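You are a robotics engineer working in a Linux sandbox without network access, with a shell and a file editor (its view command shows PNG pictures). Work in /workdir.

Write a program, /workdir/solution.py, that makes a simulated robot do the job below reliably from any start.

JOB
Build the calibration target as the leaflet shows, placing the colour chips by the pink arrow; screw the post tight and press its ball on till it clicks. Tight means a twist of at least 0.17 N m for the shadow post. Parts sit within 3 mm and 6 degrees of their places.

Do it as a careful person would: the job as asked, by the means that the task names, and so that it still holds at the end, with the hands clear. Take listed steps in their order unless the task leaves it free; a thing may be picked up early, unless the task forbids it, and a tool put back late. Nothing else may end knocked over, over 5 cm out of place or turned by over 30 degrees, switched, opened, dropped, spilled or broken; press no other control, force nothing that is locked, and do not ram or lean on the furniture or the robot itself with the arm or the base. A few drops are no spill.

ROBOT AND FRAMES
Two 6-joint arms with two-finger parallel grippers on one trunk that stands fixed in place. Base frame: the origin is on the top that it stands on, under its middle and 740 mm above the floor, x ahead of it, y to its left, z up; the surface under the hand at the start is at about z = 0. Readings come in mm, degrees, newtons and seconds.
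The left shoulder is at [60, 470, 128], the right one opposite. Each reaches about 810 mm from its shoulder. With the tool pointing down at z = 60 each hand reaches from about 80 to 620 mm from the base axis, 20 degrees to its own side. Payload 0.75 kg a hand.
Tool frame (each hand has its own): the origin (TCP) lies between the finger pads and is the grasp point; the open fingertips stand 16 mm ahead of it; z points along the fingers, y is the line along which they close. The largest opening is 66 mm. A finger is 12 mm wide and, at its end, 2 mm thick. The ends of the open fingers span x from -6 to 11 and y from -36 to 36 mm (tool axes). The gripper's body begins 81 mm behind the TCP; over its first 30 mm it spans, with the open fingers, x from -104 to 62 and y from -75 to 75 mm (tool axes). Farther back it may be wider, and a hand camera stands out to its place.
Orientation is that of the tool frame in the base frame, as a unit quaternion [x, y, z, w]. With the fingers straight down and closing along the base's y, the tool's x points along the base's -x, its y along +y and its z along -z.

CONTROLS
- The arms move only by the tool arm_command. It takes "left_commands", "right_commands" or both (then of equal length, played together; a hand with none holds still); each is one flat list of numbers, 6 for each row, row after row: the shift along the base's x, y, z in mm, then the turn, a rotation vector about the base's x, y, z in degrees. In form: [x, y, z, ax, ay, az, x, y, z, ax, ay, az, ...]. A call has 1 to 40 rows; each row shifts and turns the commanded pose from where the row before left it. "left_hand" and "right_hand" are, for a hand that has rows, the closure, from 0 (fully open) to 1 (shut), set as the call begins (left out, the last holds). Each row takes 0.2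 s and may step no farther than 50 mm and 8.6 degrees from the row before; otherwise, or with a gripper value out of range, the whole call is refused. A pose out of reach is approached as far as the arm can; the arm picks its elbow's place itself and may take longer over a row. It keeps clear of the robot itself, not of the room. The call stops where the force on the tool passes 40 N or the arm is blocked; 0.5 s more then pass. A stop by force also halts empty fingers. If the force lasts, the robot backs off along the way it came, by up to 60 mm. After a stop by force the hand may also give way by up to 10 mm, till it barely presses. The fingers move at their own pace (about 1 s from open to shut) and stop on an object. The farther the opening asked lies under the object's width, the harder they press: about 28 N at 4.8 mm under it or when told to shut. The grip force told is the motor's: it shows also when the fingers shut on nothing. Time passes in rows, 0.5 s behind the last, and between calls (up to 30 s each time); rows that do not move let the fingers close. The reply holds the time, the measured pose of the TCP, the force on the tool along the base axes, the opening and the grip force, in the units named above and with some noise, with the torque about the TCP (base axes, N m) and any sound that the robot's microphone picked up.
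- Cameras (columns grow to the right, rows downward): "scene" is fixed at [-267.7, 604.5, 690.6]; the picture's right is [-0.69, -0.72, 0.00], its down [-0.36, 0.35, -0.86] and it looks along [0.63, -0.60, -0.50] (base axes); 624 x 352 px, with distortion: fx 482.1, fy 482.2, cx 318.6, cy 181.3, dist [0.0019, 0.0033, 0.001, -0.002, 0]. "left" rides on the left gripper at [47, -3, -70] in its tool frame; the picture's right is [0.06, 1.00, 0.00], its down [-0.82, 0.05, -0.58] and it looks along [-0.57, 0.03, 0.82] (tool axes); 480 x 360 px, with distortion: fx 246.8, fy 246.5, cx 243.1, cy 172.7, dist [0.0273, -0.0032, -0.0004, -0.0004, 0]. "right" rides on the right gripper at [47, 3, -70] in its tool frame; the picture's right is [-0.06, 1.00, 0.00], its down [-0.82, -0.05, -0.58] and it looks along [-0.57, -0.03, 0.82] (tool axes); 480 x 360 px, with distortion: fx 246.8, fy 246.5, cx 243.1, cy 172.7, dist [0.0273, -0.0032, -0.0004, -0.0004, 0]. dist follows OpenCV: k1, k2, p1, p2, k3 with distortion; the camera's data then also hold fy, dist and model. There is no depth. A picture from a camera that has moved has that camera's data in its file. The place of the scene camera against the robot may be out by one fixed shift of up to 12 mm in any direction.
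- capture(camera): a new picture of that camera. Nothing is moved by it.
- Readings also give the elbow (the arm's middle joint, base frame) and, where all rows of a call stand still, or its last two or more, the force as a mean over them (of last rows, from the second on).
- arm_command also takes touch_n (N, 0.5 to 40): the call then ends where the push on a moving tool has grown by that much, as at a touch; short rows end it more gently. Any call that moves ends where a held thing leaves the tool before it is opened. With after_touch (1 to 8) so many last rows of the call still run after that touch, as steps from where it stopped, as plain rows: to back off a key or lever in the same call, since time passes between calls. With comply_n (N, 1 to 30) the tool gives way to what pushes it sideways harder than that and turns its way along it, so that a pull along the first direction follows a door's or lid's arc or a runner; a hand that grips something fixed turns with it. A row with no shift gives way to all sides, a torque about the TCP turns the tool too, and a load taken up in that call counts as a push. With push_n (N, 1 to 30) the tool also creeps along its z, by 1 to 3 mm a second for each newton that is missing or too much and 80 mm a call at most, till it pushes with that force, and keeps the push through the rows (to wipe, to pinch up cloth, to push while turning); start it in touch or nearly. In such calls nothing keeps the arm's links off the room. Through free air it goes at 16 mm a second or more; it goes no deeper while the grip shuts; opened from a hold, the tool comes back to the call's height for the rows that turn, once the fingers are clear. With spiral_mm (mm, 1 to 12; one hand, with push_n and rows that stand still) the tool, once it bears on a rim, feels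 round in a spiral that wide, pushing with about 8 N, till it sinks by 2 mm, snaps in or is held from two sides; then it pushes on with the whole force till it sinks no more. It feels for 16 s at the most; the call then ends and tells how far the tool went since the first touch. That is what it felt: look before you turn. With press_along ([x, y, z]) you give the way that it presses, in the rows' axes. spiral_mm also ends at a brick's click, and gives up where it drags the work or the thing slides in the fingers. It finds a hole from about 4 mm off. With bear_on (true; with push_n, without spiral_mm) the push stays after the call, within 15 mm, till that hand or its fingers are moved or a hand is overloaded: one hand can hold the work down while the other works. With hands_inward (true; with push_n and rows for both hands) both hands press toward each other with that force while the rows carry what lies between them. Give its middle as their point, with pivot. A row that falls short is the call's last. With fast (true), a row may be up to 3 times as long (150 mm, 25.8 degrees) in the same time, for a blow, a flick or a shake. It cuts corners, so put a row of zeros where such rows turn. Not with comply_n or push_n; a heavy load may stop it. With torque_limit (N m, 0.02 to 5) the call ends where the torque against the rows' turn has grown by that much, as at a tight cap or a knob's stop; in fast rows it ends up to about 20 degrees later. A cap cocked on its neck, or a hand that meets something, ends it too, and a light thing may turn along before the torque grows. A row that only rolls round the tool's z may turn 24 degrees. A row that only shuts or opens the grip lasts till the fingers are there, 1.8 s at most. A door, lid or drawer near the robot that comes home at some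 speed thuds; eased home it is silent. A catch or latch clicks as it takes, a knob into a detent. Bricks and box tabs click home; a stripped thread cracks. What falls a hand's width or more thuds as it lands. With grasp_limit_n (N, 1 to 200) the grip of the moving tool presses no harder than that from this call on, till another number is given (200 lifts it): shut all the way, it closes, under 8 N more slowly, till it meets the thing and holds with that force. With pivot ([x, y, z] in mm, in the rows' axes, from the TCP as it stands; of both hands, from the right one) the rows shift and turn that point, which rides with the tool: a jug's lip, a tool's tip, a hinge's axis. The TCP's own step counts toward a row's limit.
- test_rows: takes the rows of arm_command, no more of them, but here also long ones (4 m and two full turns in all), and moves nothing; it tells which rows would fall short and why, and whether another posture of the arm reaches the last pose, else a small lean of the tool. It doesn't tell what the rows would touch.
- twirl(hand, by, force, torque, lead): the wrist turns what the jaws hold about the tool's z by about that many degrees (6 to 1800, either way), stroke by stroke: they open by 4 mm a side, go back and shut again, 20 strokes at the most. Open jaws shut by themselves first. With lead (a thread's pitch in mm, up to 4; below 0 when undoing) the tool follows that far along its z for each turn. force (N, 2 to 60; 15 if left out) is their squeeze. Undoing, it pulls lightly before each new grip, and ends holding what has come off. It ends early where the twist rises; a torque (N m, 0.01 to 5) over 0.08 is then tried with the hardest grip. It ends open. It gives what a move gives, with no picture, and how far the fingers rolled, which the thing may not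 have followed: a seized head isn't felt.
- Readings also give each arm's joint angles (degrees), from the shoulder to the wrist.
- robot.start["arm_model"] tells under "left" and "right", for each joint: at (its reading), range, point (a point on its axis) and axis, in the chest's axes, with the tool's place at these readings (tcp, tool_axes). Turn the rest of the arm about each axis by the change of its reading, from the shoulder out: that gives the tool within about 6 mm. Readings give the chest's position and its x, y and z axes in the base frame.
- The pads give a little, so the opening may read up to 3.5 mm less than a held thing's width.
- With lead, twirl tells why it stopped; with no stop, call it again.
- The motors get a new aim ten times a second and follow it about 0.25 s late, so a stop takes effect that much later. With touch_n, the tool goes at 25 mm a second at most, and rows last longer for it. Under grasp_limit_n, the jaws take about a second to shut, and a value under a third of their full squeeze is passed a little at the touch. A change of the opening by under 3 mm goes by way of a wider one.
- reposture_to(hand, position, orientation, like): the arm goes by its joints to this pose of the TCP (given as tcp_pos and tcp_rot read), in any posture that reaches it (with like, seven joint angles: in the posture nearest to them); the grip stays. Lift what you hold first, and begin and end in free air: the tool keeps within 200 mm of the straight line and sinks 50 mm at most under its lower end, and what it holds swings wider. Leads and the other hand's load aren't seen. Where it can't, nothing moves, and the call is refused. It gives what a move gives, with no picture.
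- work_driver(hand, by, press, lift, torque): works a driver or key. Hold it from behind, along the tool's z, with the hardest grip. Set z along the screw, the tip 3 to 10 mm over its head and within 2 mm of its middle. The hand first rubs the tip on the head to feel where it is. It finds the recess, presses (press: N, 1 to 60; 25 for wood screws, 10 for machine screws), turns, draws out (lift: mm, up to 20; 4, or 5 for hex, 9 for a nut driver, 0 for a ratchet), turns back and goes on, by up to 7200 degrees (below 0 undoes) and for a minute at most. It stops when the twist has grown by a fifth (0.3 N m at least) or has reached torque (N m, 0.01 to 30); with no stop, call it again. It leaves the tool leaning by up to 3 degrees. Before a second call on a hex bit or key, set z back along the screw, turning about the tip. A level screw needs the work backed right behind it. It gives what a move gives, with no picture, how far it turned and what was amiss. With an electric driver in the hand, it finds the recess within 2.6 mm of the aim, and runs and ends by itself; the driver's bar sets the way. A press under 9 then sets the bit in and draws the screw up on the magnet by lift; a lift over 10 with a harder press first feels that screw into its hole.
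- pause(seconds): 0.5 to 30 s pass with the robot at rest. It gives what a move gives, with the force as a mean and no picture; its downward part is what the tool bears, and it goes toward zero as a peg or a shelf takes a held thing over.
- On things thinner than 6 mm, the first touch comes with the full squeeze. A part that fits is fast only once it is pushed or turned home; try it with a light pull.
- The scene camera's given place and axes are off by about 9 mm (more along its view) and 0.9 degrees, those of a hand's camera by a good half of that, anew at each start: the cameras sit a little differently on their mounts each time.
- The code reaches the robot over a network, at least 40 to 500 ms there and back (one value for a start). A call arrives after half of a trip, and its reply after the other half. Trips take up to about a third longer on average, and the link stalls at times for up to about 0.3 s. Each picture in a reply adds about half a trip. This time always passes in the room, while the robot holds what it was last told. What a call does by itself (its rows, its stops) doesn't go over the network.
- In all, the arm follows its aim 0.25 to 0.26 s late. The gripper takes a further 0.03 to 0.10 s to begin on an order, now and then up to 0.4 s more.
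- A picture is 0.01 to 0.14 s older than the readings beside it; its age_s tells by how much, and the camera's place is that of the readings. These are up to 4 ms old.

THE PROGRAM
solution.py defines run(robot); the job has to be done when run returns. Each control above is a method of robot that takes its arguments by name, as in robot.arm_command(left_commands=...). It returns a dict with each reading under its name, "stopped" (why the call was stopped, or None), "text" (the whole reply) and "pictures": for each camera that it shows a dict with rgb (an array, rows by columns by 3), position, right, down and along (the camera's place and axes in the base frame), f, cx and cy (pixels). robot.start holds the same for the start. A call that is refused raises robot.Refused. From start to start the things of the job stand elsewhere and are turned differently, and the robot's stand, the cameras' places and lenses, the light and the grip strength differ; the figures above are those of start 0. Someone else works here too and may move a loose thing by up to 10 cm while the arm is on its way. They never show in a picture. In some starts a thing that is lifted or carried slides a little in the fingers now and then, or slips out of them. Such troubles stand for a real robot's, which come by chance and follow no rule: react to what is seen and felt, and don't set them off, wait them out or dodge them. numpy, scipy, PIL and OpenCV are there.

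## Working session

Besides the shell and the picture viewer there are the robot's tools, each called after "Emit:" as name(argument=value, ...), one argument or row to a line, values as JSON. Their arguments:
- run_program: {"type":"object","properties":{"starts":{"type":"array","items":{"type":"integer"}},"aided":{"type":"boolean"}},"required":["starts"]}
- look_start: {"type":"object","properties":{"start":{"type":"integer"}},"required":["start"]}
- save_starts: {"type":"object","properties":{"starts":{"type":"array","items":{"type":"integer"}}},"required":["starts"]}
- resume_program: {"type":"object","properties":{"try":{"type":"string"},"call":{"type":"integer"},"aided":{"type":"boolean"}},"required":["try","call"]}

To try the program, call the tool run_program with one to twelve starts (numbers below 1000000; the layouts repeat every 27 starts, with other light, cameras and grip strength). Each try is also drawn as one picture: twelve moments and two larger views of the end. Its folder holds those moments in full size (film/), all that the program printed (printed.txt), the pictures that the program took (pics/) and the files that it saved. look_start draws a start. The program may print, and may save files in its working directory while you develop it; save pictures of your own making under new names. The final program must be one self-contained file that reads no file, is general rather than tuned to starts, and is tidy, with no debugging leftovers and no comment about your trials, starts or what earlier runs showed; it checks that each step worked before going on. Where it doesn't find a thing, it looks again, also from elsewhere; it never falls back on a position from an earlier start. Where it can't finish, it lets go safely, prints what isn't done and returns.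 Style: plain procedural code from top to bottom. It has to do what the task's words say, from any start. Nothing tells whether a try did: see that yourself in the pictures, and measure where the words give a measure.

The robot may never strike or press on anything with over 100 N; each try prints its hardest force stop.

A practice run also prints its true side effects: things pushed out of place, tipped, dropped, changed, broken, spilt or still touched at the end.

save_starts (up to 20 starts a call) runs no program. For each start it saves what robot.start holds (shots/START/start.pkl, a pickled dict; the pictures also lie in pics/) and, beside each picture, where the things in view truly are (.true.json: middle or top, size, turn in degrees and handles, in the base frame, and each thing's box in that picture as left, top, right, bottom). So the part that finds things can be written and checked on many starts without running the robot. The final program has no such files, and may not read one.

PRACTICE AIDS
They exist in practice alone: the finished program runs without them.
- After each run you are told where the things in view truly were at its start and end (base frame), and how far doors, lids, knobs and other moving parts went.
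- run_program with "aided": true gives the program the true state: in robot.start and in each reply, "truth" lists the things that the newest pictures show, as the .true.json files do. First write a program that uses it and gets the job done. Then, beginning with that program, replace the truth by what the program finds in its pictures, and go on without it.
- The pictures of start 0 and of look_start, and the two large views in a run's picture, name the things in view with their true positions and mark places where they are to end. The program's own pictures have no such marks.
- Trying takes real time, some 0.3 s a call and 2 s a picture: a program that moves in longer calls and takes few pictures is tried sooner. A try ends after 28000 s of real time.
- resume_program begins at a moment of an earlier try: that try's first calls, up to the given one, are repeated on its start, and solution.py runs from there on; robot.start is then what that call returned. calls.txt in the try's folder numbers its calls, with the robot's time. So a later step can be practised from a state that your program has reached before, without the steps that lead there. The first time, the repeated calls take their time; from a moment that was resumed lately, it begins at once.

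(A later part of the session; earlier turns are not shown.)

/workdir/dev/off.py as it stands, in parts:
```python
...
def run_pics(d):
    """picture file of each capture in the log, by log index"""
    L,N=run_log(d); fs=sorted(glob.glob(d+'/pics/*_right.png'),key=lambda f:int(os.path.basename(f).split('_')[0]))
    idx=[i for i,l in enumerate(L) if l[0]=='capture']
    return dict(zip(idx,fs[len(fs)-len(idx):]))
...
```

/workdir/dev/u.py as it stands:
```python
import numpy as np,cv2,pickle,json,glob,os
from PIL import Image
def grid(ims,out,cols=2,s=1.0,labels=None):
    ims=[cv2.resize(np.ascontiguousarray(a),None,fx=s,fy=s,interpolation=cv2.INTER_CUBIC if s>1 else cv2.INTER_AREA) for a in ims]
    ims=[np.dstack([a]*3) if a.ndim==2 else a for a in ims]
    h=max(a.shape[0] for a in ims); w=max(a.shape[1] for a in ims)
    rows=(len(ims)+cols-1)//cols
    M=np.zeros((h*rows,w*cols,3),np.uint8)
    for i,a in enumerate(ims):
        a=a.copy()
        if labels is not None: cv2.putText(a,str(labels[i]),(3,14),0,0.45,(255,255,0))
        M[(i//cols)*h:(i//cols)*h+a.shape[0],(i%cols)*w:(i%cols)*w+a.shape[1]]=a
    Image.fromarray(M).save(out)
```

Emit:
run_program(
  starts=[88,98,99,106,107,81,83,85,87,89],
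)

```text
start 88: the program ran to its end; ended at 257 s after 159 calls; force stops 0; side effects: none; picture: runs/034_start88/film.png
truly, at the start (base frame, mm): target plate middle [360.0, -187.0, 30.0], turned -90.0 degrees; black target ring middle [491.0, -464.0, 17.0], turned 98.0 degrees; grey target ring middle [163.0, -372.0, 7.0], turned 94.0 degrees; white target ring middle [272.0, -381.0, 17.0], turned -55.0 degrees; red colour chip middle [481.0, -21.0, 19.0], turned -165.0 degrees; orange colour chip middle [347.0, 29.0, 19.0], turned 120.0 degrees; yellow colour chip middle [297.0, 100.0, 9.0], turned -112.0 degrees; green colour chip middle [401.0, -40.0, 19.0], turned -97.0 degrees; blue colour chip middle [350.0, -47.0, 19.0], turned -96.0 degrees; purple colour chip middle [270.0, -47.0, 19.0], turned -79.0 degrees; shadow post middle [333.0, -540.0, 32.0], turned -76.0 degrees; post ball middle [184.0, -425.0, 10.0], turned -152.0 degrees; blue t-shirt middle [508.0, 408.0, 39.0], its own corners (two of the hem, then the upper outer ends) [[569.0, 433.0, 5.0], [518.0, 386.0, 5.0], [401.0, 419.0, 5.0], [484.0, 448.0, 5.0]], the middle of its top edge [492.0, 428.0, 82.0], 17% lying open; laundry basket middle [490.0, 287.0, 38.0], turned -180.0 degrees; target kit board middle [360.0, -232.0, 8.0], turned -90.0 degrees; orange t-shirt middle [480.0, 189.0, 39.0], its own corners (two of the hem, then the upper outer ends) [[475.0, 108.0, 6.0], [457.0, 184.0, 5.0], [578.0, 205.0, 5.0], [407.0, 128.0, 7.0]], the middle of its top edge [533.0, 281.0, 6.0], 17% lying open
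truly, at the end (base frame, mm): target plate middle [360.0, -187.0, 30.0], turned -90.0 degrees; black target ring middle [360.0, -187.0, 33.0], turned 52.0 degrees; grey target ring middle [360.0, -187.0, 33.0], turned 97.0 degrees; white target ring middle [360.0, -187.0, 33.0], turned -26.0 degrees; red colour chip middle [481.0, -21.0, 19.0], turned -165.0 degrees; orange colour chip middle [347.0, 29.0, 19.0], turned 120.0 degrees; yellow colour chip middle [521.0, -110.0, 17.0], turned 142.0 degrees; green colour chip middle [401.0, -40.0, 19.0], turned -97.0 degrees; blue colour chip middle [350.0, -47.0, 19.0], turned -96.0 degrees; purple colour chip middle [270.0, -47.0, 19.0], turned -79.0 degrees; shadow post middle [333.0, -540.0, 32.0], turned -76.0 degrees; post ball middle [184.0, -425.0, 10.0], turned -152.0 degrees; leaflet middle [629.0, -210.0, 133.0], turned -90.0 degrees; blue t-shirt middle [508.0, 408.0, 39.0], its own corners (two of the hem, then the upper outer ends) [[569.0, 433.0, 5.0], [518.0, 386.0, 5.0], [401.0, 419.0, 5.0], [484.0, 448.0, 5.0]], the middle of its top edge [492.0, 428.0, 82.0], 17% lying open; target kit board middle [360.0, -232.0, 8.0], turned -90.0 degrees; laundry basket middle [490.0, 287.0, 38.0], turned -180.0 degrees
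67 INJECT drop grey ring [366.0, -190.0, 51.0]
69 the grey ring slipped out of the fingers
103 INJECT drop yellow chip [447.0, -169.0, 141.0]
[text] 104 heard: thud
105 the yellow chip slipped out of the fingers
115 there is no way to grasp the yellow chip
119 there is no way to grasp the yellow chip
123 there is no way to grasp the yellow chip
127 there is no way to grasp the yellow chip
131 there is no way to grasp the yellow chip
135 there is no way to grasp the yellow chip
139 there is no way to grasp the yellow chip
143 there is no way to grasp the yellow chip
147 there is no way to grasp the yellow chip
151 there is no way to grasp the yellow chip
155 there is no way to grasp the yellow chip
Not done: the yellow chip is not fitted, the orange chip is not fitted, the red chip is not fitted, the purple chip is not fitted, the blue chip is not fitted, the green chip is not fitted, the post is not fitted, the ball is not fitted, the post is not tight
cpu 39.8 calls 159

start 98: the program ran to its end; ended at 864 s after 487 calls; force stops 0; side effects: none; picture: runs/034_start98/film.png
truly, at the start (base frame, mm): target plate middle [360.0, -187.0, 30.0], turned -90.0 degrees; black target ring middle [327.0, -540.0, 7.0], turned 112.0 degrees; grey target ring middle [281.0, -354.0, 17.0], turned 131.0 degrees; white target ring middle [189.0, -312.0, 12.0], turned -61.0 degrees; red colour chip middle [426.0, 33.0, 19.0], turned -83.0 degrees; orange colour chip middle [350.0, 13.0, 19.0], turned -104.0 degrees; yellow colour chip middle [226.0, 68.0, 11.0], turned -116.0 degrees; green colour chip middle [430.0, -47.0, 19.0], turned -70.0 degrees; blue colour chip middle [375.0, -35.0, 19.0], turned 5.0 degrees; purple colour chip middle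 [335.0, -27.0, 19.0], turned -83.0 degrees; shadow post middle [352.0, -398.0, 42.0], turned 138.0 degrees; post ball middle [280.0, -442.0, 20.0], turned 83.0 degrees; blue t-shirt middle [508.0, 408.0, 39.0], its own corners (two of the hem, then the upper outer ends) [[569.0, 434.0, 5.0], [518.0, 386.0, 5.0], [401.0, 419.0, 5.0], [484.0, 448.0, 5.0]], the middle of its top edge [492.0, 429.0, 82.0], 17% lying open; target kit board middle [360.0, -232.0, 8.0], turned -90.0 degrees; laundry basket middle [490.0, 288.0, 38.0], turned -180.0 degrees; orange t-shirt middle [480.0, 189.0, 39.0], its own corners (two of the hem, then the upper outer ends) [[475.0, 108.0, 6.0], [457.0, 184.0, 5.0], [578.0, 206.0, 5.0], [407.0, 128.0, 7.0]], the middle of its top edge [533.0, 281.0, 6.0], 17% lying open
truly, at the end (base frame, mm): target plate middle [360.0, -187.0, 30.0], turned -90.0 degrees; black target ring middle [359.0, -187.0, 32.0], turned -145.0 degrees; grey target ring middle [359.0, -188.0, 33.0], turned 147.0 degrees; white target ring middle [358.0, -188.0, 33.0], turned 91.0 degrees; red colour chip middle [420.0, -188.0, 35.0], turned -90.0 degrees; orange colour chip middle [330.0, -239.0, 35.0], turned -120.0 degrees; yellow colour chip middle [330.0, -136.0, 35.0], turned -60.0 degrees; green colour chip middle [390.0, -239.0, 35.0], turned -60.0 degrees; blue colour chip middle [390.0, -135.0, 35.0], turned -30.0 degrees; purple colour chip middle [299.0, -188.0, 35.0], turned -90.0 degrees; shadow post middle [360.0, -187.0, 70.0], turned -57.0 degrees; post ball middle [360.0, -187.0, 105.0], turned 115.0 degrees; target kit board middle [360.0, -232.0, 8.0], turned -90.0 degrees; leaflet middle [630.0, -188.0, 133.0], turned -90.0 degrees; blue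 t-shirt middle [508.0, 408.0, 39.0], its own corners (two of the hem, then the upper outer ends) [[569.0, 434.0, 5.0], [518.0, 386.0, 5.0], [401.0, 419.0, 5.0], [484.0, 448.0, 5.0]], the middle of its top edge [492.0, 429.0, 82.0], 17% lying open; laundry basket middle [490.0, 288.0, 38.0], turned -180.0 degrees
89 INJECT drop white ring [357.0, -191.0, 58.0]
91 the white ring slipped out of the fingers
128 laid down yellow chip
209 INJECT drop purple chip [327.0, -79.0, 81.0]
211 the purple chip slipped out of the fingers
274 INJECT drop green chip [423.0, -48.0, 71.0]
276 the green chip slipped out of the fingers
318 INJECT drop post [357.0, -188.0, 92.0]
320 the post slipped out of the fingers
wring 0.26
[text] 475 heard: snap
The calibration target is built.
cpu 44.2 calls 487

start 99: the program ran to its end; ended at 580 s after 315 calls; force stops 0; side effects: none; picture: runs/034_start99/film.png
truly, at the start (base frame, mm): target plate middle [355.0, -188.0, 30.0], turned -90.0 degrees; black target ring middle [199.0, -292.0, 14.0], turned -24.0 degrees; grey target ring middle [305.0, -507.0, 17.0], turned 162.0 degrees; white target ring middle [272.0, -347.0, 17.0], turned -77.0 degrees; red colour chip middle [425.0, 34.0, 19.0], turned 105.0 degrees; orange colour chip middle [347.0, 36.0, 19.0], turned -132.0 degrees; yellow colour chip middle [230.0, 73.0, 11.0], turned -116.0 degrees; green colour chip middle [426.0, -49.0, 19.0], turned -70.0 degrees; blue colour chip middle [237.0, -44.0, 19.0], turned -110.0 degrees; purple colour chip middle [168.0, -5.0, 9.0], turned -158.0 degrees; shadow post middle [486.0, -384.0, 42.0], turned -64.0 degrees; post ball middle [455.0, -508.0, 20.0], turned -72.0 degrees; target kit board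 middle [355.0, -233.0, 8.0], turned -90.0 degrees; orange t-shirt middle [480.0, 189.0, 39.0], its own corners (two of the hem, then the upper outer ends) [[475.0, 108.0, 6.0], [457.0, 184.0, 5.0], [578.0, 205.0, 5.0], [407.0, 128.0, 7.0]], the middle of its top edge [533.0, 281.0, 6.0], 17% lying open; leaflet middle [623.0, -166.0, 133.0], turned -91.0 degrees; laundry basket middle [490.0, 287.0, 38.0], turned -180.0 degrees
truly, at the end (base frame, mm): target plate middle [355.0, -188.0, 30.0], turned -90.0 degrees; black target ring middle [355.0, -188.0, 33.0], turned -68.0 degrees; grey target ring middle [356.0, -187.0, 33.0], turned -138.0 degrees; white target ring middle [356.0, -187.0, 33.0], turned -59.0 degrees; red colour chip middle [415.0, -188.0, 35.0], turned -90.0 degrees; orange colour chip middle [325.0, -240.0, 35.0], turned -121.0 degrees; yellow colour chip middle [325.0, -136.0, 35.0], turned 120.0 degrees; green colour chip middle [426.0, -49.0, 19.0], turned -70.0 degrees; blue colour chip middle [344.0, -116.0, 37.0], turned -59.0 degrees; purple colour chip middle [295.0, -188.0, 35.0], turned 180.0 degrees; target kit board middle [355.0, -233.0, 8.0], turned -90.0 degrees; leaflet middle [623.0, -166.0, 133.0], turned -91.0 degrees; blue t-shirt middle [508.0, 408.0, 39.0], its own corners (two of the hem, then the upper outer ends) [[569.0, 433.0, 5.0], [518.0, 386.0, 5.0], [401.0, 419.0, 5.0], [484.0, 448.0, 5.0]], the middle of its top edge [492.0, 428.0, 82.0], 17% lying open; laundry basket middle [490.0, 287.0, 38.0], turned -180.0 degrees; orange t-shirt middle [480.0, 189.0, 39.0], its own corners (two of the hem, then the upper outer ends) [[475.0, 108.0, 6.0], [457.0, 184.0, 5.0], [578.0, 205.0, 5.0], [407.0, 128.0, 7.0]],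 the middle of its top edge [533.0, 281.0, 6.0], 17% lying open
38 the black ring has been moved
96 INJECT drop white ring [359.0, -197.0, 57.0]
98 the white ring slipped out of the fingers
130 INJECT drop yellow chip [239.0, 66.0, 27.0]
132 the yellow chip slipped out of the fingers
150 laid down yellow chip
210 laid down red chip
265 INJECT drop blue chip [373.0, -128.0, 74.0]
267 the blue chip slipped out of the fingers
271 there is no way to grasp the blue chip
275 there is no way to grasp the blue chip
279 there is no way to grasp the blue chip
283 there is no way to grasp the blue chip
287 there is no way to grasp the blue chip
291 there is no way to grasp the blue chip
295 there is no way to grasp the blue chip
299 there is no way to grasp the blue chip
303 there is no way to grasp the blue chip
307 there is no way to grasp the blue chip
311 there is no way to grasp the blue chip
Not done: the blue chip is not fitted, the green chip is not fitted, the post is not fitted, the ball is not fitted, the post is not tight
cpu 56.9 calls 315

start 106: the program ran to its end; ended at 902 s after 476 calls; force stops 0; side effects: none; picture: runs/034_start106/film.png
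truly, at the start (base frame, mm): target plate middle [360.0, -187.0, 30.0], turned -90.0 degrees; black target ring middle [469.0, -351.0, 17.0], turned -152.0 degrees; grey target ring middle [174.0, -297.0, 7.0], turned 153.0 degrees; white target ring middle [397.0, -370.0, 17.0], turned 1.0 degrees; red colour chip middle [403.0, 22.0, 19.0], turned 111.0 degrees; orange colour chip middle [312.0, -4.0, 19.0], turned 129.0 degrees; yellow colour chip middle [294.0, 45.0, 19.0], turned 178.0 degrees; green colour chip middle [457.0, -31.0, 19.0], turned 147.0 degrees; blue colour chip middle [350.0, -47.0, 19.0], turned -96.0 degrees; purple colour chip middle [191.0, -46.0, 9.0], turned -42.0 degrees; shadow post middle [254.0, -502.0, 42.0], turned 145.0 degrees; post ball middle [217.0, -399.0, 20.0], turned 13.0 degrees; blue t-shirt middle [508.0, 408.0, 39.0], its own corners (two of the hem, then the upper outer ends) [[569.0, 434.0, 5.0], [518.0, 386.0, 5.0], [401.0, 419.0, 5.0], [484.0, 448.0, 5.0]], the middle of its top edge [492.0, 429.0, 82.0], 17% lying open; laundry basket middle [490.0, 288.0, 38.0], turned -180.0 degrees; orange t-shirt middle [480.0, 189.0, 39.0], its own corners (two of the hem, then the upper outer ends) [[475.0, 108.0, 6.0], [457.0, 184.0, 5.0], [578.0, 206.0, 5.0], [407.0, 128.0, 7.0]], the middle of its top edge [533.0, 281.0, 6.0], 17% lying open; target kit board middle [360.0, -232.0, 8.0], turned -90.0 degrees
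truly, at the end (base frame, mm): target plate middle [360.0, -187.0, 30.0], turned -90.0 degrees; black target ring middle [360.0, -188.0, 32.0], turned -150.0 degrees; grey target ring middle [360.0, -188.0, 33.0], turned 147.0 degrees; white target ring middle [359.0, -188.0, 33.0], turned -51.0 degrees; red colour chip middle [419.0, -187.0, 35.0], turned 90.0 degrees; orange colour chip middle [330.0, -240.0, 35.0], turned 150.0 degrees; yellow colour chip middle [330.0, -136.0, 35.0], turned 120.0 degrees; green colour chip middle [390.0, -239.0, 35.0], turned 120.0 degrees; blue colour chip middle [390.0, -136.0, 35.0], turned -120.0 degrees; purple colour chip middle [300.0, -188.0, 35.0], turned 0.0 degrees; shadow post middle [360.0, -187.0, 70.0], turned -15.0 degrees; post ball middle [360.0, -187.0, 105.0], turned 29.0 degrees; blue t-shirt middle [508.0, 408.0, 39.0], its own corners (two of the hem, then the upper outer ends) [[569.0, 434.0, 5.0], [518.0, 386.0, 5.0], [401.0, 419.0, 5.0], [484.0, 448.0, 5.0]], the middle of its top edge [492.0, 429.0, 82.0], 17% lying open; target kit board middle [360.0, -232.0, 8.0], turned -90.0 degrees; laundry basket middle [490.0, 288.0, 38.0], turned -180.0 degrees; leaflet middle [630.0, -188.0, 133.0], turned -90.0 degrees
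68 the grey ring has been moved
86 the grey ring has been moved
92 the grey ring has been moved
140 INJECT drop white ring [352.0, -183.0, 55.0]
142 the white ring slipped out of the fingers
178 INJECT drop yellow chip [287.0, 44.0, 27.0]
180 the yellow chip slipped out of the fingers
212 INJECT drop orange chip [305.0, -6.0, 72.0]
214 the orange chip slipped out of the fingers
wring 0.26
[text] 464 heard: snap
The calibration target is built.
cpu 53.5 calls 476

start 107: the program ran to its end; ended at 928 s after 492 calls; force stops 0; side effects: none; picture: runs/034_start107/film.png
truly, at the start (base frame, mm): target plate middle [360.0, -187.0, 30.0], turned -90.0 degrees; black target ring middle [214.0, -277.0, 17.0], turned 67.0 degrees; grey target ring middle [249.0, -506.0, 17.0], turned 131.0 degrees; white target ring middle [507.0, -479.0, 17.0], turned 48.0 degrees; red colour chip middle [433.0, -31.0, 19.0], turned 32.0 degrees; orange colour chip middle [360.0, 26.0, 19.0], turned 96.0 degrees; yellow colour chip middle [294.0, 62.0, 13.0], turned 70.0 degrees; green colour chip middle [507.0, -75.0, 19.0], turned 21.0 degrees; blue colour chip middle [350.0, -47.0, 19.0], turned -96.0 degrees; purple colour chip middle [270.0, -47.0, 19.0], turned -79.0 degrees; shadow post middle [196.0, -345.0, 32.0], turned -60.0 degrees; post ball middle [396.0, -501.0, 20.0], turned 60.0 degrees; orange t-shirt middle [480.0, 189.0, 39.0], its own corners (two of the hem, then the upper outer ends) [[475.0, 108.0, 6.0], [457.0, 184.0, 5.0], [578.0, 205.0, 5.0], [407.0, 128.0, 7.0]], the middle of its top edge [533.0, 281.0, 6.0], 17% lying open; target kit board middle [360.0, -232.0, 8.0], turned -90.0 degrees; laundry basket middle [490.0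, 287.0, 38.0], turned -180.0 degrees; leaflet middle [630.0, -188.0, 133.0], turned -90.0 degrees
truly, at the end (base frame, mm): target plate middle [359.0, -189.0, 30.0], turned -91.0 degrees; black target ring middle [359.0, -189.0, 32.0], turned 51.0 degrees; grey target ring middle [359.0, -189.0, 33.0], turned -174.0 degrees; white target ring middle [358.0, -189.0, 33.0], turned -74.0 degrees; red colour chip middle [418.0, -190.0, 35.0], turned -1.0 degrees; orange colour chip middle [328.0, -240.0, 35.0], turned 149.0 degrees; yellow colour chip middle [330.0, -136.0, 35.0], turned -61.0 degrees; green colour chip middle [387.0, -242.0, 35.0], turned -151.0 degrees; blue colour chip middle [390.0, -138.0, 35.0], turned -121.0 degrees; purple colour chip middle [299.0, -188.0, 35.0], turned -91.0 degrees; shadow post middle [359.0, -189.0, 70.0], turned 116.0 degrees; post ball middle [359.0, -189.0, 105.0], turned 100.0 degrees; target kit board middle [360.0, -232.0, 8.0], turned -90.0 degrees; leaflet middle [630.0, -188.0, 133.0], turned -90.0 degrees; blue t-shirt middle [508.0, 408.0, 39.0], its own corners (two of the hem, then the upper outer ends) [[569.0, 433.0, 5.0], [518.0, 386.0, 5.0], [401.0, 419.0, 5.0], [484.0, 448.0, 5.0]], the middle of its top edge [492.0, 428.0, 82.0], 17% lying open; laundry basket middle [490.0, 287.0, 38.0], turned -180.0 degrees
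72 INJECT drop grey ring [340.0, -404.0, 90.0]
74 the grey ring slipped out of the fingers
129 INJECT drop yellow chip [417.0, -235.0, 78.0]
131 the yellow chip slipped out of the fingers
170 INJECT drop orange chip [325.0, -239.0, 47.0]
172 the orange chip slipped out of the fingers
188 the fingers did not close on the orange chip
wring 0.29
452 INJECT drop ball [409.0, -435.0, 88.0]
454 the ball slipped out of the fingers
[text] 480 heard: snap
The calibration target is built.
cpu 53.7 calls 492

start 81: the program ran to its end; ended at 729 s after 437 calls; force stops 0; side effects: none; picture: runs/034_start81/film.png
truly, at the start (base frame, mm): target plate middle [297.0, -223.0, 30.0], turned 165.0 degrees; black target ring middle [504.0, -250.0, 17.0], turned -76.0 degrees; grey target ring middle [508.0, -447.0, 17.0], turned 27.0 degrees; white target ring middle [331.0, -518.0, 15.0], turned -75.0 degrees; red colour chip middle [497.0, 12.0, 19.0], turned 124.0 degrees; orange colour chip middle [360.0, 12.0, 19.0], turned -104.0 degrees; yellow colour chip middle [288.0, 87.0, 9.0], turned -3.0 degrees; green colour chip middle [506.0, -52.0, 19.0], turned -122.0 degrees; blue colour chip middle [311.0, -35.0, 19.0], turned 51.0 degrees; purple colour chip middle [230.0, -29.0, 19.0], turned -130.0 degrees; shadow post middle [449.0, -279.0, 42.0], turned -164.0 degrees; post ball middle [411.0, -497.0, 20.0], turned -66.0 degrees; blue t-shirt middle [508.0, 408.0, 39.0], its own corners (two of the hem, then the upper outer ends) [[569.0, 434.0, 5.0], [518.0, 386.0, 5.0], [401.0, 419.0, 5.0], [484.0, 448.0, 5.0]], the middle of its top edge [492.0, 429.0, 82.0], 17% lying open; target kit board middle [360.0, -232.0, 8.0], turned -90.0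 degrees; laundry basket middle [490.0, 288.0, 38.0], turned -180.0 degrees; orange t-shirt middle [480.0, 189.0, 39.0], its own corners (two of the hem, then the upper outer ends) [[475.0, 108.0, 6.0], [457.0, 184.0, 5.0], [578.0, 206.0, 5.0], [407.0, 128.0, 7.0]], the middle of its top edge [533.0, 281.0, 6.0], 17% lying open
truly, at the end (base frame, mm): target plate middle [296.0, -224.0, 30.0], turned 165.0 degrees; black target ring middle [297.0, -223.0, 32.0], turned -164.0 degrees; grey target ring middle [297.0, -223.0, 33.0], turned -94.0 degrees; white target ring middle [297.0, -224.0, 33.0], turned 48.0 degrees; red colour chip middle [281.0, -281.0, 35.0], turned 163.0 degrees; orange colour chip middle [254.0, -181.0, 35.0], turned -135.0 degrees; yellow colour chip middle [354.0, -209.0, 35.0], turned 15.0 degrees; green colour chip middle [239.0, -239.0, 35.0], turned -165.0 degrees; blue colour chip middle [339.0, -266.0, 35.0], turned 45.0 degrees; purple colour chip middle [313.0, -166.0, 35.0], turned -105.0 degrees; shadow post middle [296.0, -224.0, 70.0], turned -9.0 degrees; post ball middle [296.0, -224.0, 105.0], turned -22.0 degrees; target kit board middle [360.0, -232.0, 8.0], turned -90.0 degrees; blue t-shirt middle [508.0, 408.0, 39.0], its own corners (two of the hem, then the upper outer ends) [[569.0, 434.0, 5.0], [518.0, 386.0, 5.0], [401.0, 419.0, 5.0], [484.0, 448.0, 5.0]], the middle of its top edge [492.0, 429.0, 82.0], 17% lying open; laundry basket middle [490.0, 288.0, 38.0], turned -180.0 degrees; leaflet middle [630.0, -188.0, 133.0], turned -90.0 degrees
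81 INJECT drop white ring [353.0, -348.0, 72.0]
83 the white ring slipped out of the fingers
121 laid down yellow chip
174 INJECT drop red chip [488.0, -271.0, 125.0]
[text] 175 heard: thud
176 the red chip slipped out of the fingers
184 the red chip has been moved
223 INJECT drop purple chip [238.0, -33.0, 36.0]
225 the purple chip slipped out of the fingers
wring 0.29
[text] 425 heard: snap
The calibration target is built.
cpu 52.6 calls 437

start 83: the program ran to its end; ended at 810 s after 462 calls; force stops 0; side effects: none; picture: runs/034_start83/film.png
truly, at the start (base frame, mm): target plate middle [272.0, -187.0, 30.0], turned 68.0 degrees; black target ring middle [478.0, -358.0, 17.0], turned 151.0 degrees; grey target ring middle [338.0, -524.0, 13.0], turned -31.0 degrees; white target ring middle [254.0, -490.0, 17.0], turned -104.0 degrees; red colour chip middle [339.0, 37.0, 19.0], turned -51.0 degrees; orange colour chip middle [311.0, 83.0, 9.0], turned -12.0 degrees; yellow colour chip middle [191.0, 44.0, 9.0], turned 158.0 degrees; green colour chip middle [428.0, -100.0, 19.0], turned 17.0 degrees; blue colour chip middle [247.0, -28.0, 19.0], turned 94.0 degrees; purple colour chip middle [166.0, -28.0, 9.0], turned -80.0 degrees; shadow post middle [340.0, -385.0, 42.0], turned -154.0 degrees; post ball middle [318.0, -341.0, 20.0], turned 144.0 degrees; blue t-shirt middle [508.0, 408.0, 39.0], its own corners (two of the hem, then the upper outer ends) [[569.0, 434.0, 5.0], [518.0, 386.0, 5.0], [401.0, 419.0, 5.0], [484.0, 448.0, 5.0]], the middle of its top edge [492.0, 429.0, 82.0], 17% lying open; laundry basket middle [490.0, 288.0, 38.0], turned -180.0 degrees; target kit board middle [360.0, -232.0, 8.0],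 turned -90.0 degrees; orange t-shirt middle [480.0, 189.0, 39.0], its own corners (two of the hem, then the upper outer ends) [[475.0, 108.0, 6.0], [457.0, 184.0, 5.0], [578.0, 206.0, 5.0], [407.0, 128.0, 7.0]], the middle of its top edge [533.0, 281.0, 6.0], 17% lying open
truly, at the end (base frame, mm): target plate middle [272.0, -187.0, 30.0], turned 68.0 degrees; black target ring middle [272.0, -187.0, 32.0], turned 145.0 degrees; grey target ring middle [272.0, -186.0, 33.0], turned 89.0 degrees; white target ring middle [272.0, -186.0, 33.0], turned -35.0 degrees; red colour chip middle [216.0, -165.0, 35.0], turned -22.0 degrees; orange colour chip middle [319.0, -150.0, 35.0], turned -142.0 degrees; yellow colour chip middle [280.0, -246.0, 35.0], turned 98.0 degrees; green colour chip middle [263.0, -128.0, 35.0], turned 8.0 degrees; blue colour chip middle [225.0, -224.0, 35.0], turned 38.0 degrees; purple colour chip middle [328.0, -210.0, 35.0], turned -112.0 degrees; shadow post middle [272.0, -187.0, 70.0], turned 25.0 degrees; post ball middle [272.0, -187.0, 105.0], turned 163.0 degrees; target kit board middle [360.0, -232.0, 8.0], turned -90.0 degrees; blue t-shirt middle [508.0, 408.0, 39.0], its own corners (two of the hem, then the upper outer ends) [[569.0, 434.0, 5.0], [518.0, 386.0, 5.0], [401.0, 419.0, 5.0], [484.0, 448.0, 5.0]], the middle of its top edge [492.0, 429.0, 82.0], 17% lying open; leaflet middle [630.0, -188.0, 133.0], turned -90.0 degrees; laundry basket middle [490.0, 288.0, 38.0], turned -180.0 degrees
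63 INJECT drop grey ring [358.0, -435.0, 93.0]
65 the grey ring slipped out of the fingers
140 INJECT drop orange chip [401.0, -80.0, 117.0]
[text] 141 heard: thud
142 the orange chip slipped out of the fingers
164 laid down orange chip
196 INJECT drop red chip [327.0, 32.0, 80.0]
198 the red chip slipped out of the fingers
228 the fingers did not close on the purple chip
wring 0.27
425 INJECT drop ball [316.0, -300.0, 101.0]
427 the ball slipped out of the fingers
[text] 450 heard: snap
The calibration target is built.
cpu 50.1 calls 462

start 85: the program ran to its end; ended at 2609 s after 1557 calls; force stops 0; side effects: none; picture: runs/034_start85/film.png
truly, at the start (base frame, mm): target plate middle [392.0, -188.0, 30.0], turned -159.0 degrees; black target ring middle [328.0, -519.0, 13.0], turned 156.0 degrees; grey target ring middle [195.0, -366.0, 12.0], turned -78.0 degrees; white target ring middle [408.0, -399.0, 17.0], turned 83.0 degrees; red colour chip middle [402.0, 39.0, 19.0], turned -164.0 degrees; orange colour chip middle [336.0, -7.0, 19.0], turned 73.0 degrees; yellow colour chip middle [232.0, -21.0, 19.0], turned -123.0 degrees; green colour chip middle [430.0, -47.0, 19.0], turned -70.0 degrees; blue colour chip middle [386.0, -52.0, 19.0], turned 100.0 degrees; purple colour chip middle [243.0, -102.0, 19.0], turned 49.0 degrees; shadow post middle [501.0, -495.0, 42.0], turned -166.0 degrees; post ball middle [474.0, -362.0, 20.0], turned -111.0 degrees; blue t-shirt middle [508.0, 408.0, 39.0], its own corners (two of the hem, then the upper outer ends) [[569.0, 434.0, 5.0], [518.0, 386.0, 5.0], [401.0, 419.0, 5.0], [484.0, 448.0, 5.0]], the middle of its top edge [492.0, 429.0, 82.0], 17% lying open; laundry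 basket middle [490.0, 288.0, 38.0], turned -180.0 degrees; orange t-shirt middle [480.0, 189.0, 39.0], its own corners (two of the hem, then the upper outer ends) [[475.0, 108.0, 6.0], [457.0, 184.0, 5.0], [578.0, 206.0, 5.0], [407.0, 128.0, 7.0]], the middle of its top edge [533.0, 281.0, 6.0], 17% lying open; target kit board middle [360.0, -232.0, 8.0], turned -90.0 degrees
truly, at the end (base frame, mm): target plate middle [390.0, -190.0, 30.0], turned -159.0 degrees; black target ring middle [390.0, -190.0, 32.0], turned -84.0 degrees; grey target ring middle [390.0, -191.0, 33.0], turned -66.0 degrees; white target ring middle [390.0, -191.0, 33.0], turned 104.0 degrees; red colour chip middle [411.0, -246.0, 35.0], turned -70.0 degrees; orange colour chip middle [331.0, -180.0, 35.0], turned 80.0 degrees; yellow colour chip middle [429.0, -144.0, 35.0], turned -130.0 degrees; green colour chip middle [353.0, -236.0, 35.0], turned -39.0 degrees; blue colour chip middle [449.0, -200.0, 35.0], turned 81.0 degrees; purple colour chip middle [369.0, -134.0, 35.0], turned 20.0 degrees; shadow post middle [390.0, -190.0, 70.0], turned 11.0 degrees; post ball middle [390.0, -190.0, 106.0], turned -128.0 degrees; blue t-shirt middle [508.0, 408.0, 39.0], its own corners (two of the hem, then the upper outer ends) [[569.0, 434.0, 5.0], [518.0, 386.0, 5.0], [401.0, 419.0, 5.0], [484.0, 448.0, 5.0]], the middle of its top edge [492.0, 429.0, 82.0], 17% lying open; laundry basket middle [490.0, 288.0, 38.0], turned -180.0 degrees; orange t-shirt middle [480.0, 189.0, 39.0], its own corners (two of the hem, then the upper outer ends) [[475.0, 108.0, 6.0], [457.0, 184.0, 5.0], [578.0, 206.0, 5.0], [407.0, 128.0, 7.0]], the middle of its top edge [533.0, 281.0, 6.0], 17% lying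 open; target kit board middle [360.0, -232.0, 8.0], turned -90.0 degrees
68 INJECT drop grey ring [203.0, -363.0, 35.0]
70 the grey ring slipped out of the fingers
189 laid down red chip
250 INJECT drop blue chip [456.0, -188.0, 50.0]
252 the blue chip slipped out of the fingers
285 INJECT drop green chip [434.0, -43.0, 34.0]
287 the green chip slipped out of the fingers
348 laid down post
wring 0.27
479 INJECT drop ball [396.0, -183.0, 125.0]
481 the ball slipped out of the fingers
573 the ball was not found
671 the ball was not found
769 the ball was not found
867 the ball was not found
965 the ball was not found
1063 the ball was not found
1161 the ball was not found
1259 the ball was not found
1357 the ball was not found
1455 the ball was not found
1553 the ball was not found
Not done: the ball is not fitted
cpu 78.9 calls 1557

start 87: the program ran to its end; ended at 761 s after 459 calls; force stops 0; side effects: none; picture: runs/034_start87/film.png
truly, at the start (base frame, mm): target plate middle [360.0, -187.0, 30.0], turned -90.0 degrees; black target ring middle [341.0, -404.0, 17.0], turned 20.0 degrees; grey target ring middle [483.0, -353.0, 17.0], turned -100.0 degrees; white target ring middle [395.0, -497.0, 17.0], turned -180.0 degrees; red colour chip middle [366.0, 1.0, 19.0], turned -27.0 degrees; orange colour chip middle [322.0, 18.0, 19.0], turned 96.0 degrees; yellow colour chip middle [229.0, 69.0, 9.0], turned 172.0 degrees; green colour chip middle [413.0, -39.0, 19.0], turned 135.0 degrees; blue colour chip middle [280.0, -33.0, 19.0], turned 108.0 degrees; purple colour chip middle [190.0, -88.0, 11.0], turned -106.0 degrees; shadow post middle [406.0, -331.0, 42.0], turned -2.0 degrees; post ball middle [178.0, -136.0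, 10.0], turned -68.0 degrees; blue t-shirt middle [508.0, 408.0, 39.0], its own corners (two of the hem, then the upper outer ends) [[569.0, 434.0, 5.0], [518.0, 386.0, 5.0], [401.0, 419.0, 5.0], [484.0, 448.0, 5.0]], the middle of its top edge [492.0, 429.0, 82.0], 17% lying open; target kit board middle [360.0, -232.0, 8.0], turned -90.0 degrees; laundry basket middle [490.0, 288.0, 38.0], turned -180.0 degrees; orange t-shirt middle [480.0, 189.0, 39.0], its own corners (two of the hem, then the upper outer ends) [[475.0, 108.0, 6.0], [457.0, 184.0, 5.0], [578.0, 206.0, 5.0], [407.0, 128.0, 7.0]], the middle of its top edge [533.0, 281.0, 6.0], 17% lying open
truly, at the end (base frame, mm): target plate middle [360.0, -187.0, 30.0], turned -90.0 degrees; black target ring middle [361.0, -187.0, 32.0], turned 48.0 degrees; grey target ring middle [360.0, -187.0, 33.0], turned -116.0 degrees; white target ring middle [360.0, -187.0, 33.0], turned 169.0 degrees; red colour chip middle [420.0, -187.0, 35.0], turned -91.0 degrees; orange colour chip middle [330.0, -239.0, 35.0], turned 60.0 degrees; yellow colour chip middle [330.0, -135.0, 35.0], turned 120.0 degrees; green colour chip middle [390.0, -239.0, 35.0], turned 120.0 degrees; blue colour chip middle [390.0, -135.0, 35.0], turned 60.0 degrees; purple colour chip middle [300.0, -187.0, 35.0], turned 90.0 degrees; shadow post middle [360.0, -187.0, 70.0], turned 90.0 degrees; post ball middle [360.0, -187.0, 105.0], turned -98.0 degrees; target kit board middle [360.0, -232.0, 8.0], turned -90.0 degrees; leaflet middle [630.0, -188.0, 133.0], turned -90.0 degrees; blue t-shirt middle [508.0, 408.0, 39.0], its own corners (two of the hem, then the upper outer ends) [[569.0, 434.0, 5.0], [518.0, 386.0, 5.0], [401.0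, 419.0, 5.0], [484.0, 448.0, 5.0]], the middle of its top edge [492.0, 429.0, 82.0], 17% lying open; laundry basket middle [490.0, 288.0, 38.0], turned -180.0 degrees
85 INJECT drop white ring [409.0, -369.0, 94.0]
87 the white ring slipped out of the fingers
154 INJECT drop orange chip [324.0, -237.0, 39.0]
201 laid down purple chip
219 INJECT drop purple chip [290.0, -183.0, 53.0]
221 the purple chip slipped out of the fingers
311 INJECT drop post [390.0, -283.0, 96.0]
313 the post slipped out of the fingers
wring 0.28
[text] 447 heard: snap
The calibration target is built.
cpu 41.2 calls 459

start 89: the program ran to its end; ended at 1024 s after 556 calls; force stops 0; side effects: none; picture: runs/034_start89/film.png
truly, at the start (base frame, mm): target plate middle [384.0, -262.0, 30.0], turned 157.0 degrees; black target ring middle [205.0, -200.0, 14.0], turned 139.0 degrees; grey target ring middle [143.0, -298.0, 7.0], turned 7.0 degrees; white target ring middle [497.0, -443.0, 17.0], turned -174.0 degrees; orange colour chip middle [336.0, 35.0, 19.0], turned 131.0 degrees; yellow colour chip middle [299.0, 106.0, 9.0], turned -38.0 degrees; blue colour chip middle [337.0, -77.0, 19.0], turned 73.0 degrees; purple colour chip middle [242.0, -41.0, 19.0], turned -146.0 degrees; shadow post middle [304.0, -511.0, 42.0], turned 74.0 degrees; post ball middle [240.0, -486.0, 20.0], turned -166.0 degrees; blue t-shirt middle [508.0, 408.0, 39.0], its own corners (two of the hem, then the upper outer ends) [[569.0, 434.0, 5.0], [518.0, 386.0, 5.0], [401.0, 419.0, 5.0], [484.0, 448.0, 5.0]], the middle of its top edge [492.0, 429.0, 82.0], 17% lying open; laundry basket middle [490.0, 288.0, 38.0], turned -180.0 degrees; target kit board middle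 [360.0, -232.0, 8.0], turned -90.0 degrees; orange t-shirt middle [480.0, 189.0, 39.0], its own corners (two of the hem, then the upper outer ends) [[475.0, 108.0, 6.0], [457.0, 184.0, 5.0], [578.0, 206.0, 5.0], [407.0, 128.0, 7.0]], the middle of its top edge [533.0, 281.0, 6.0], 17% lying open; leaflet middle [630.0, -188.0, 133.0], turned -90.0 degrees
truly, at the end (base frame, mm): target plate middle [384.0, -262.0, 30.0], turned 156.0 degrees; black target ring middle [384.0, -262.0, 32.0], turned 3.0 degrees; grey target ring middle [383.0, -262.0, 33.0], turned -17.0 degrees; white target ring middle [382.0, -262.0, 33.0], turned 70.0 degrees; red colour chip middle [360.0, -317.0, 35.0], turned -114.0 degrees; orange colour chip middle [349.0, -213.0, 35.0], turned 127.0 degrees; yellow colour chip middle [444.0, -255.0, 35.0], turned -84.0 degrees; green colour chip middle [325.0, -268.0, 35.0], turned -174.0 degrees; blue colour chip middle [420.0, -311.0, 35.0], turned 126.0 degrees; purple colour chip middle [408.0, -207.0, 35.0], turned -114.0 degrees; shadow post middle [384.0, -262.0, 70.0], turned -95.0 degrees; post ball middle [384.0, -262.0, 105.0], turned -130.0 degrees; target kit board middle [360.0, -232.0, 8.0], turned -90.0 degrees; leaflet middle [630.0, -188.0, 133.0], turned -90.0 degrees; blue t-shirt middle [508.0, 408.0, 39.0], its own corners (two of the hem, then the upper outer ends) [[569.0, 434.0, 5.0], [518.0, 386.0, 5.0], [401.0, 419.0, 5.0], [484.0, 448.0, 5.0]], the middle of its top edge [492.0, 429.0, 82.0], 17% lying open; laundry basket middle [490.0, 288.0, 38.0], turned -180.0 degrees
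103 INJECT drop white ring [374.0, -254.0, 36.0]
131 laid down yellow chip
181 INJECT drop red chip [438.0, -145.0, 105.0]
[text] 182 heard: thud
183 the red chip slipped out of the fingers
240 INJECT drop blue chip [409.0, -259.0, 76.0]
242 the blue chip slipped out of the fingers
246 there is no way to grasp the blue chip
250 there is no way to grasp the blue chip
266 the fingers met something on their way to the blue chip
282 laid down blue chip
383 INJECT drop post [373.0, -255.0, 85.0]
385 the post slipped out of the fingers
wring 0.21
wring 0.31
[text] 544 heard: snap
The calibration target is built.
cpu 53.9 calls 556
```

```bash
cd /workdir/dev; python3 show.py 034_start106 grey | head -24; python3 show.py 034_start88 yellow | tail -4; python3 show.py 034_start99 blue | tail -3; python3 show.py 034_start89 blue | sed -n 6,22p; python3 - <<'E'
from off import *
ims=[];lab=[]
for r,ks in (('034_start106',[66,68,86,92]),('034_start88',[115,119]),('034_start99',[271,275]),('034_start89',[246,250,254]),('034_start85',[485])):
    P=run_pics('/workdir/runs/'+r)
    for a in ks:
        k=max(k for k in P if k<=a); ims.append(np.array(Image.open(P[k]).convert('RGB'))); lab.append(r[-3:]+':'+str(k))
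montage(ims,'/workdir/dev/a.png',4,1.0,lab)
E
```

```text
66 locate grey r 0.55 (array([ 168. , -297.3,    5.7]), 0, array([ 0.4,  0.2, -1.4]))
68 pregrasp grey r 0.35 0.16 (array([ 0.1,  0. , -0.2]), 0) pitch 0.0 gap 58.8
72 locate grey r 0.12 (array([ 183.5, -296.8,   19. ]), 46, array([15.5,  0.6, 13.3]))
76 look_for grey r 0.74 (array([ 315.4, -273.5,   28.8]), 40, array([147.4,  23.8,  23.1]))
78 locate grey r 0.07 (array([ 323.9, -287.4,   16.4]), 0, array([  8.5, -13.9, -12.4]))
82 look_for grey r 0.73 (array([ 235.5, -150. ,   25.2]), 37, array([-79.9, 123.5,  -3.5]))
84 locate grey r 0.73 (array([ 229. , -147.5,   29.1]), 50, array([-6.6,  2.5,  3.8]))
86 pregrasp grey r 0.39 0.04 (array([ 2.1, -4.7,  2.5]), 50) pitch 0.0 gap 58.8
90 locate grey r 0.73 (array([ 229. , -147.5,   29.1]), 50, array([ 0.,  0., -0.]))
92 pregrasp grey r 0.41 0.13 (array([ 0.4, -1.8,  0.5]), 50) pitch -7.5 gap 58.8
96 locate grey r 0.04 (array([ 219.3, -161.4,   16.5]), 0, array([ -9.7, -13.9, -12.6]))
100 look_for grey r 0.66 (array([ 159.9, -239.4,    6.4]), 0, array([-69.1, -91.9, -22.6]))
102 locate grey r 0.64 (array([ 159.7, -239.7,    5.5]), 0, array([-0.1, -0.3, -0.9]))
104 pregrasp grey r 0.7 0.82 (array([ 0.4, -0. ,  0.3]), 0) pitch 0.0 gap 58.8
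107 descended grey r {'miss': array([-0.11, -0.67, -0.14])}
108 closed grey r {'gap': 41.3}
111 grip grey r 0.78 [ 0.9  0.2  0.1 -0.3  0.6 -0. ] | 0.77 [ 0.6  0.1  0.7 -0.2 -0.1 -0. ] at [ 0.1  0.2 11.9]
115 grip grey r 0.75 [-0.1  0.1 -0.  -0.1  0.   0. ] | 0.75 [-0.1  0.1 -0.  -0.2  0.   0. ] at [-0.   0.2 11.8]
115 line_up grey r {'miss': array([-0.67, -0.4 ]), 'height': 15.38}
116 sunk grey r {'to': 9.7, 'at': array([-0.48, -0.12, 11.38]), 'force': array([-1.1, -0.1,  5.2])}
117 sunk grey r {'to': 17.0, 'at': array([ 0.05, -0.02, 14.99]), 'force': array([-0.1,  0.5, -3.5])}
120 grip grey r 0.77 [-0.1  0.   0.1 -0.1 -0.2  0. ] | 0.77 [-0.1 -0.   0.2 -0.  -0.4  0. ] at [-0.2  0.2 11.9]
120 line_up grey r {'miss': array([-0.41, -0.05]), 'height': 15.29}
121 sunk grey r {'to': 9.7, 'at': array([-1.29, -0.12,  9.48]), 'force': array([-1. ,  0.4,  2.1])}
143 locate yellow 0.68 (array([ 527.3, -112.8,   15.9]), 58, array([-0.2, -0.2,  0.4]))
147 locate yellow 0.7 (array([ 527.4, -112.8,   15.6]), 56, array([ 0.1,  0.1, -0.2]))
151 locate yellow 0.71 (array([ 527.6, -112.6,   15.1]), 57, array([ 0.2,  0.1, -0.5]))
155 locate yellow 0.7 (array([ 527.3, -112.5,   15.8]), 56, array([-0.2,  0.1,  0.6]))
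303 locate blue c 0.58 (array([ 367.5, -139.7,   40.3]), 92, array([-0.1, -0. , -0.2]))
307 locate blue c 0.54 (array([ 367.3, -139.8,   40.6]), 92, array([-0.2, -0.2,  0.3]))
311 locate blue c 0.65 (array([ 367.4, -140.1,   40.7]), 91, array([ 0.1, -0.3,  0.1]))
250 locate blue c 0.41 (array([ 410.6, -265.5,   39.5]), 61, array([ 0.4,  0.1, -1.3]))
254 locate blue c 0.37 (array([ 411.2, -265.2,   38.5]), 61, array([ 0.6,  0.3, -0.9]))
258 look_for blue c 0.6 (array([ 411. , -271. ,   38.4]), 69, array([ 0.4, -5.5, -1.1]))
260 locate blue c 0.68 (array([ 410.4, -270.9,   37.6]), 70, array([-0.6,  0.1, -0.7]))
262 pregrasp blue c 0.68 0.78 (array([ 0.2, -0.3,  0. ]), 70) pitch -45.0 gap 30.0
265 descended blue c {'miss': array([ 0.62, -0.39, -4.1 ])}
270 locate blue c 0.71 (array([ 410.7, -271.2,   38.1]), 70, array([ 0.1, -0.1,  0.4]))
272 pregrasp blue c 0.68 0.74 (array([-0. ,  0.2, -0.1]), 70) pitch 60.0 gap 30.0
275 descended blue c {'miss': array([-0.07, -0.64, -3.16])}
276 closed blue c {'gap': 20.8}
278 grip blue c 0.73 [-1.4 -0.  -0.2 -0.5  0.4  0.7] | 0.82 [ -3.3   0.   -0.5  -0.6 -10.    0.9] at [-1.2 -0.  15. ]
280 grip blue c 0.5 [ 0.1 -0.  -0.1 -0.1  0.2  0.1] | 0.71 [ 2.4  0.  -2.2 -0.   2.6  0. ] at [-3.1  0.  14.7]
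282 rest blue c [ 411.4 -429.2   20.9] 16 [ 3.2 -1.1  1.9 -0.2 -0.1 -0. ]
286 locate blue c 0.76 (array([ 411.2, -428.5,   18. ]), 0, array([-3.4,  1.8, -4.8]))
288 pregrasp blue c 0.73 0.73 (array([-0.1, -0.1,  0.1]), 0) pitch 0.0 gap 38.0
290 descended blue c {'miss': array([-0.89, -0.06, -0.98])}
291 closed blue c {'gap': 20.8}
```

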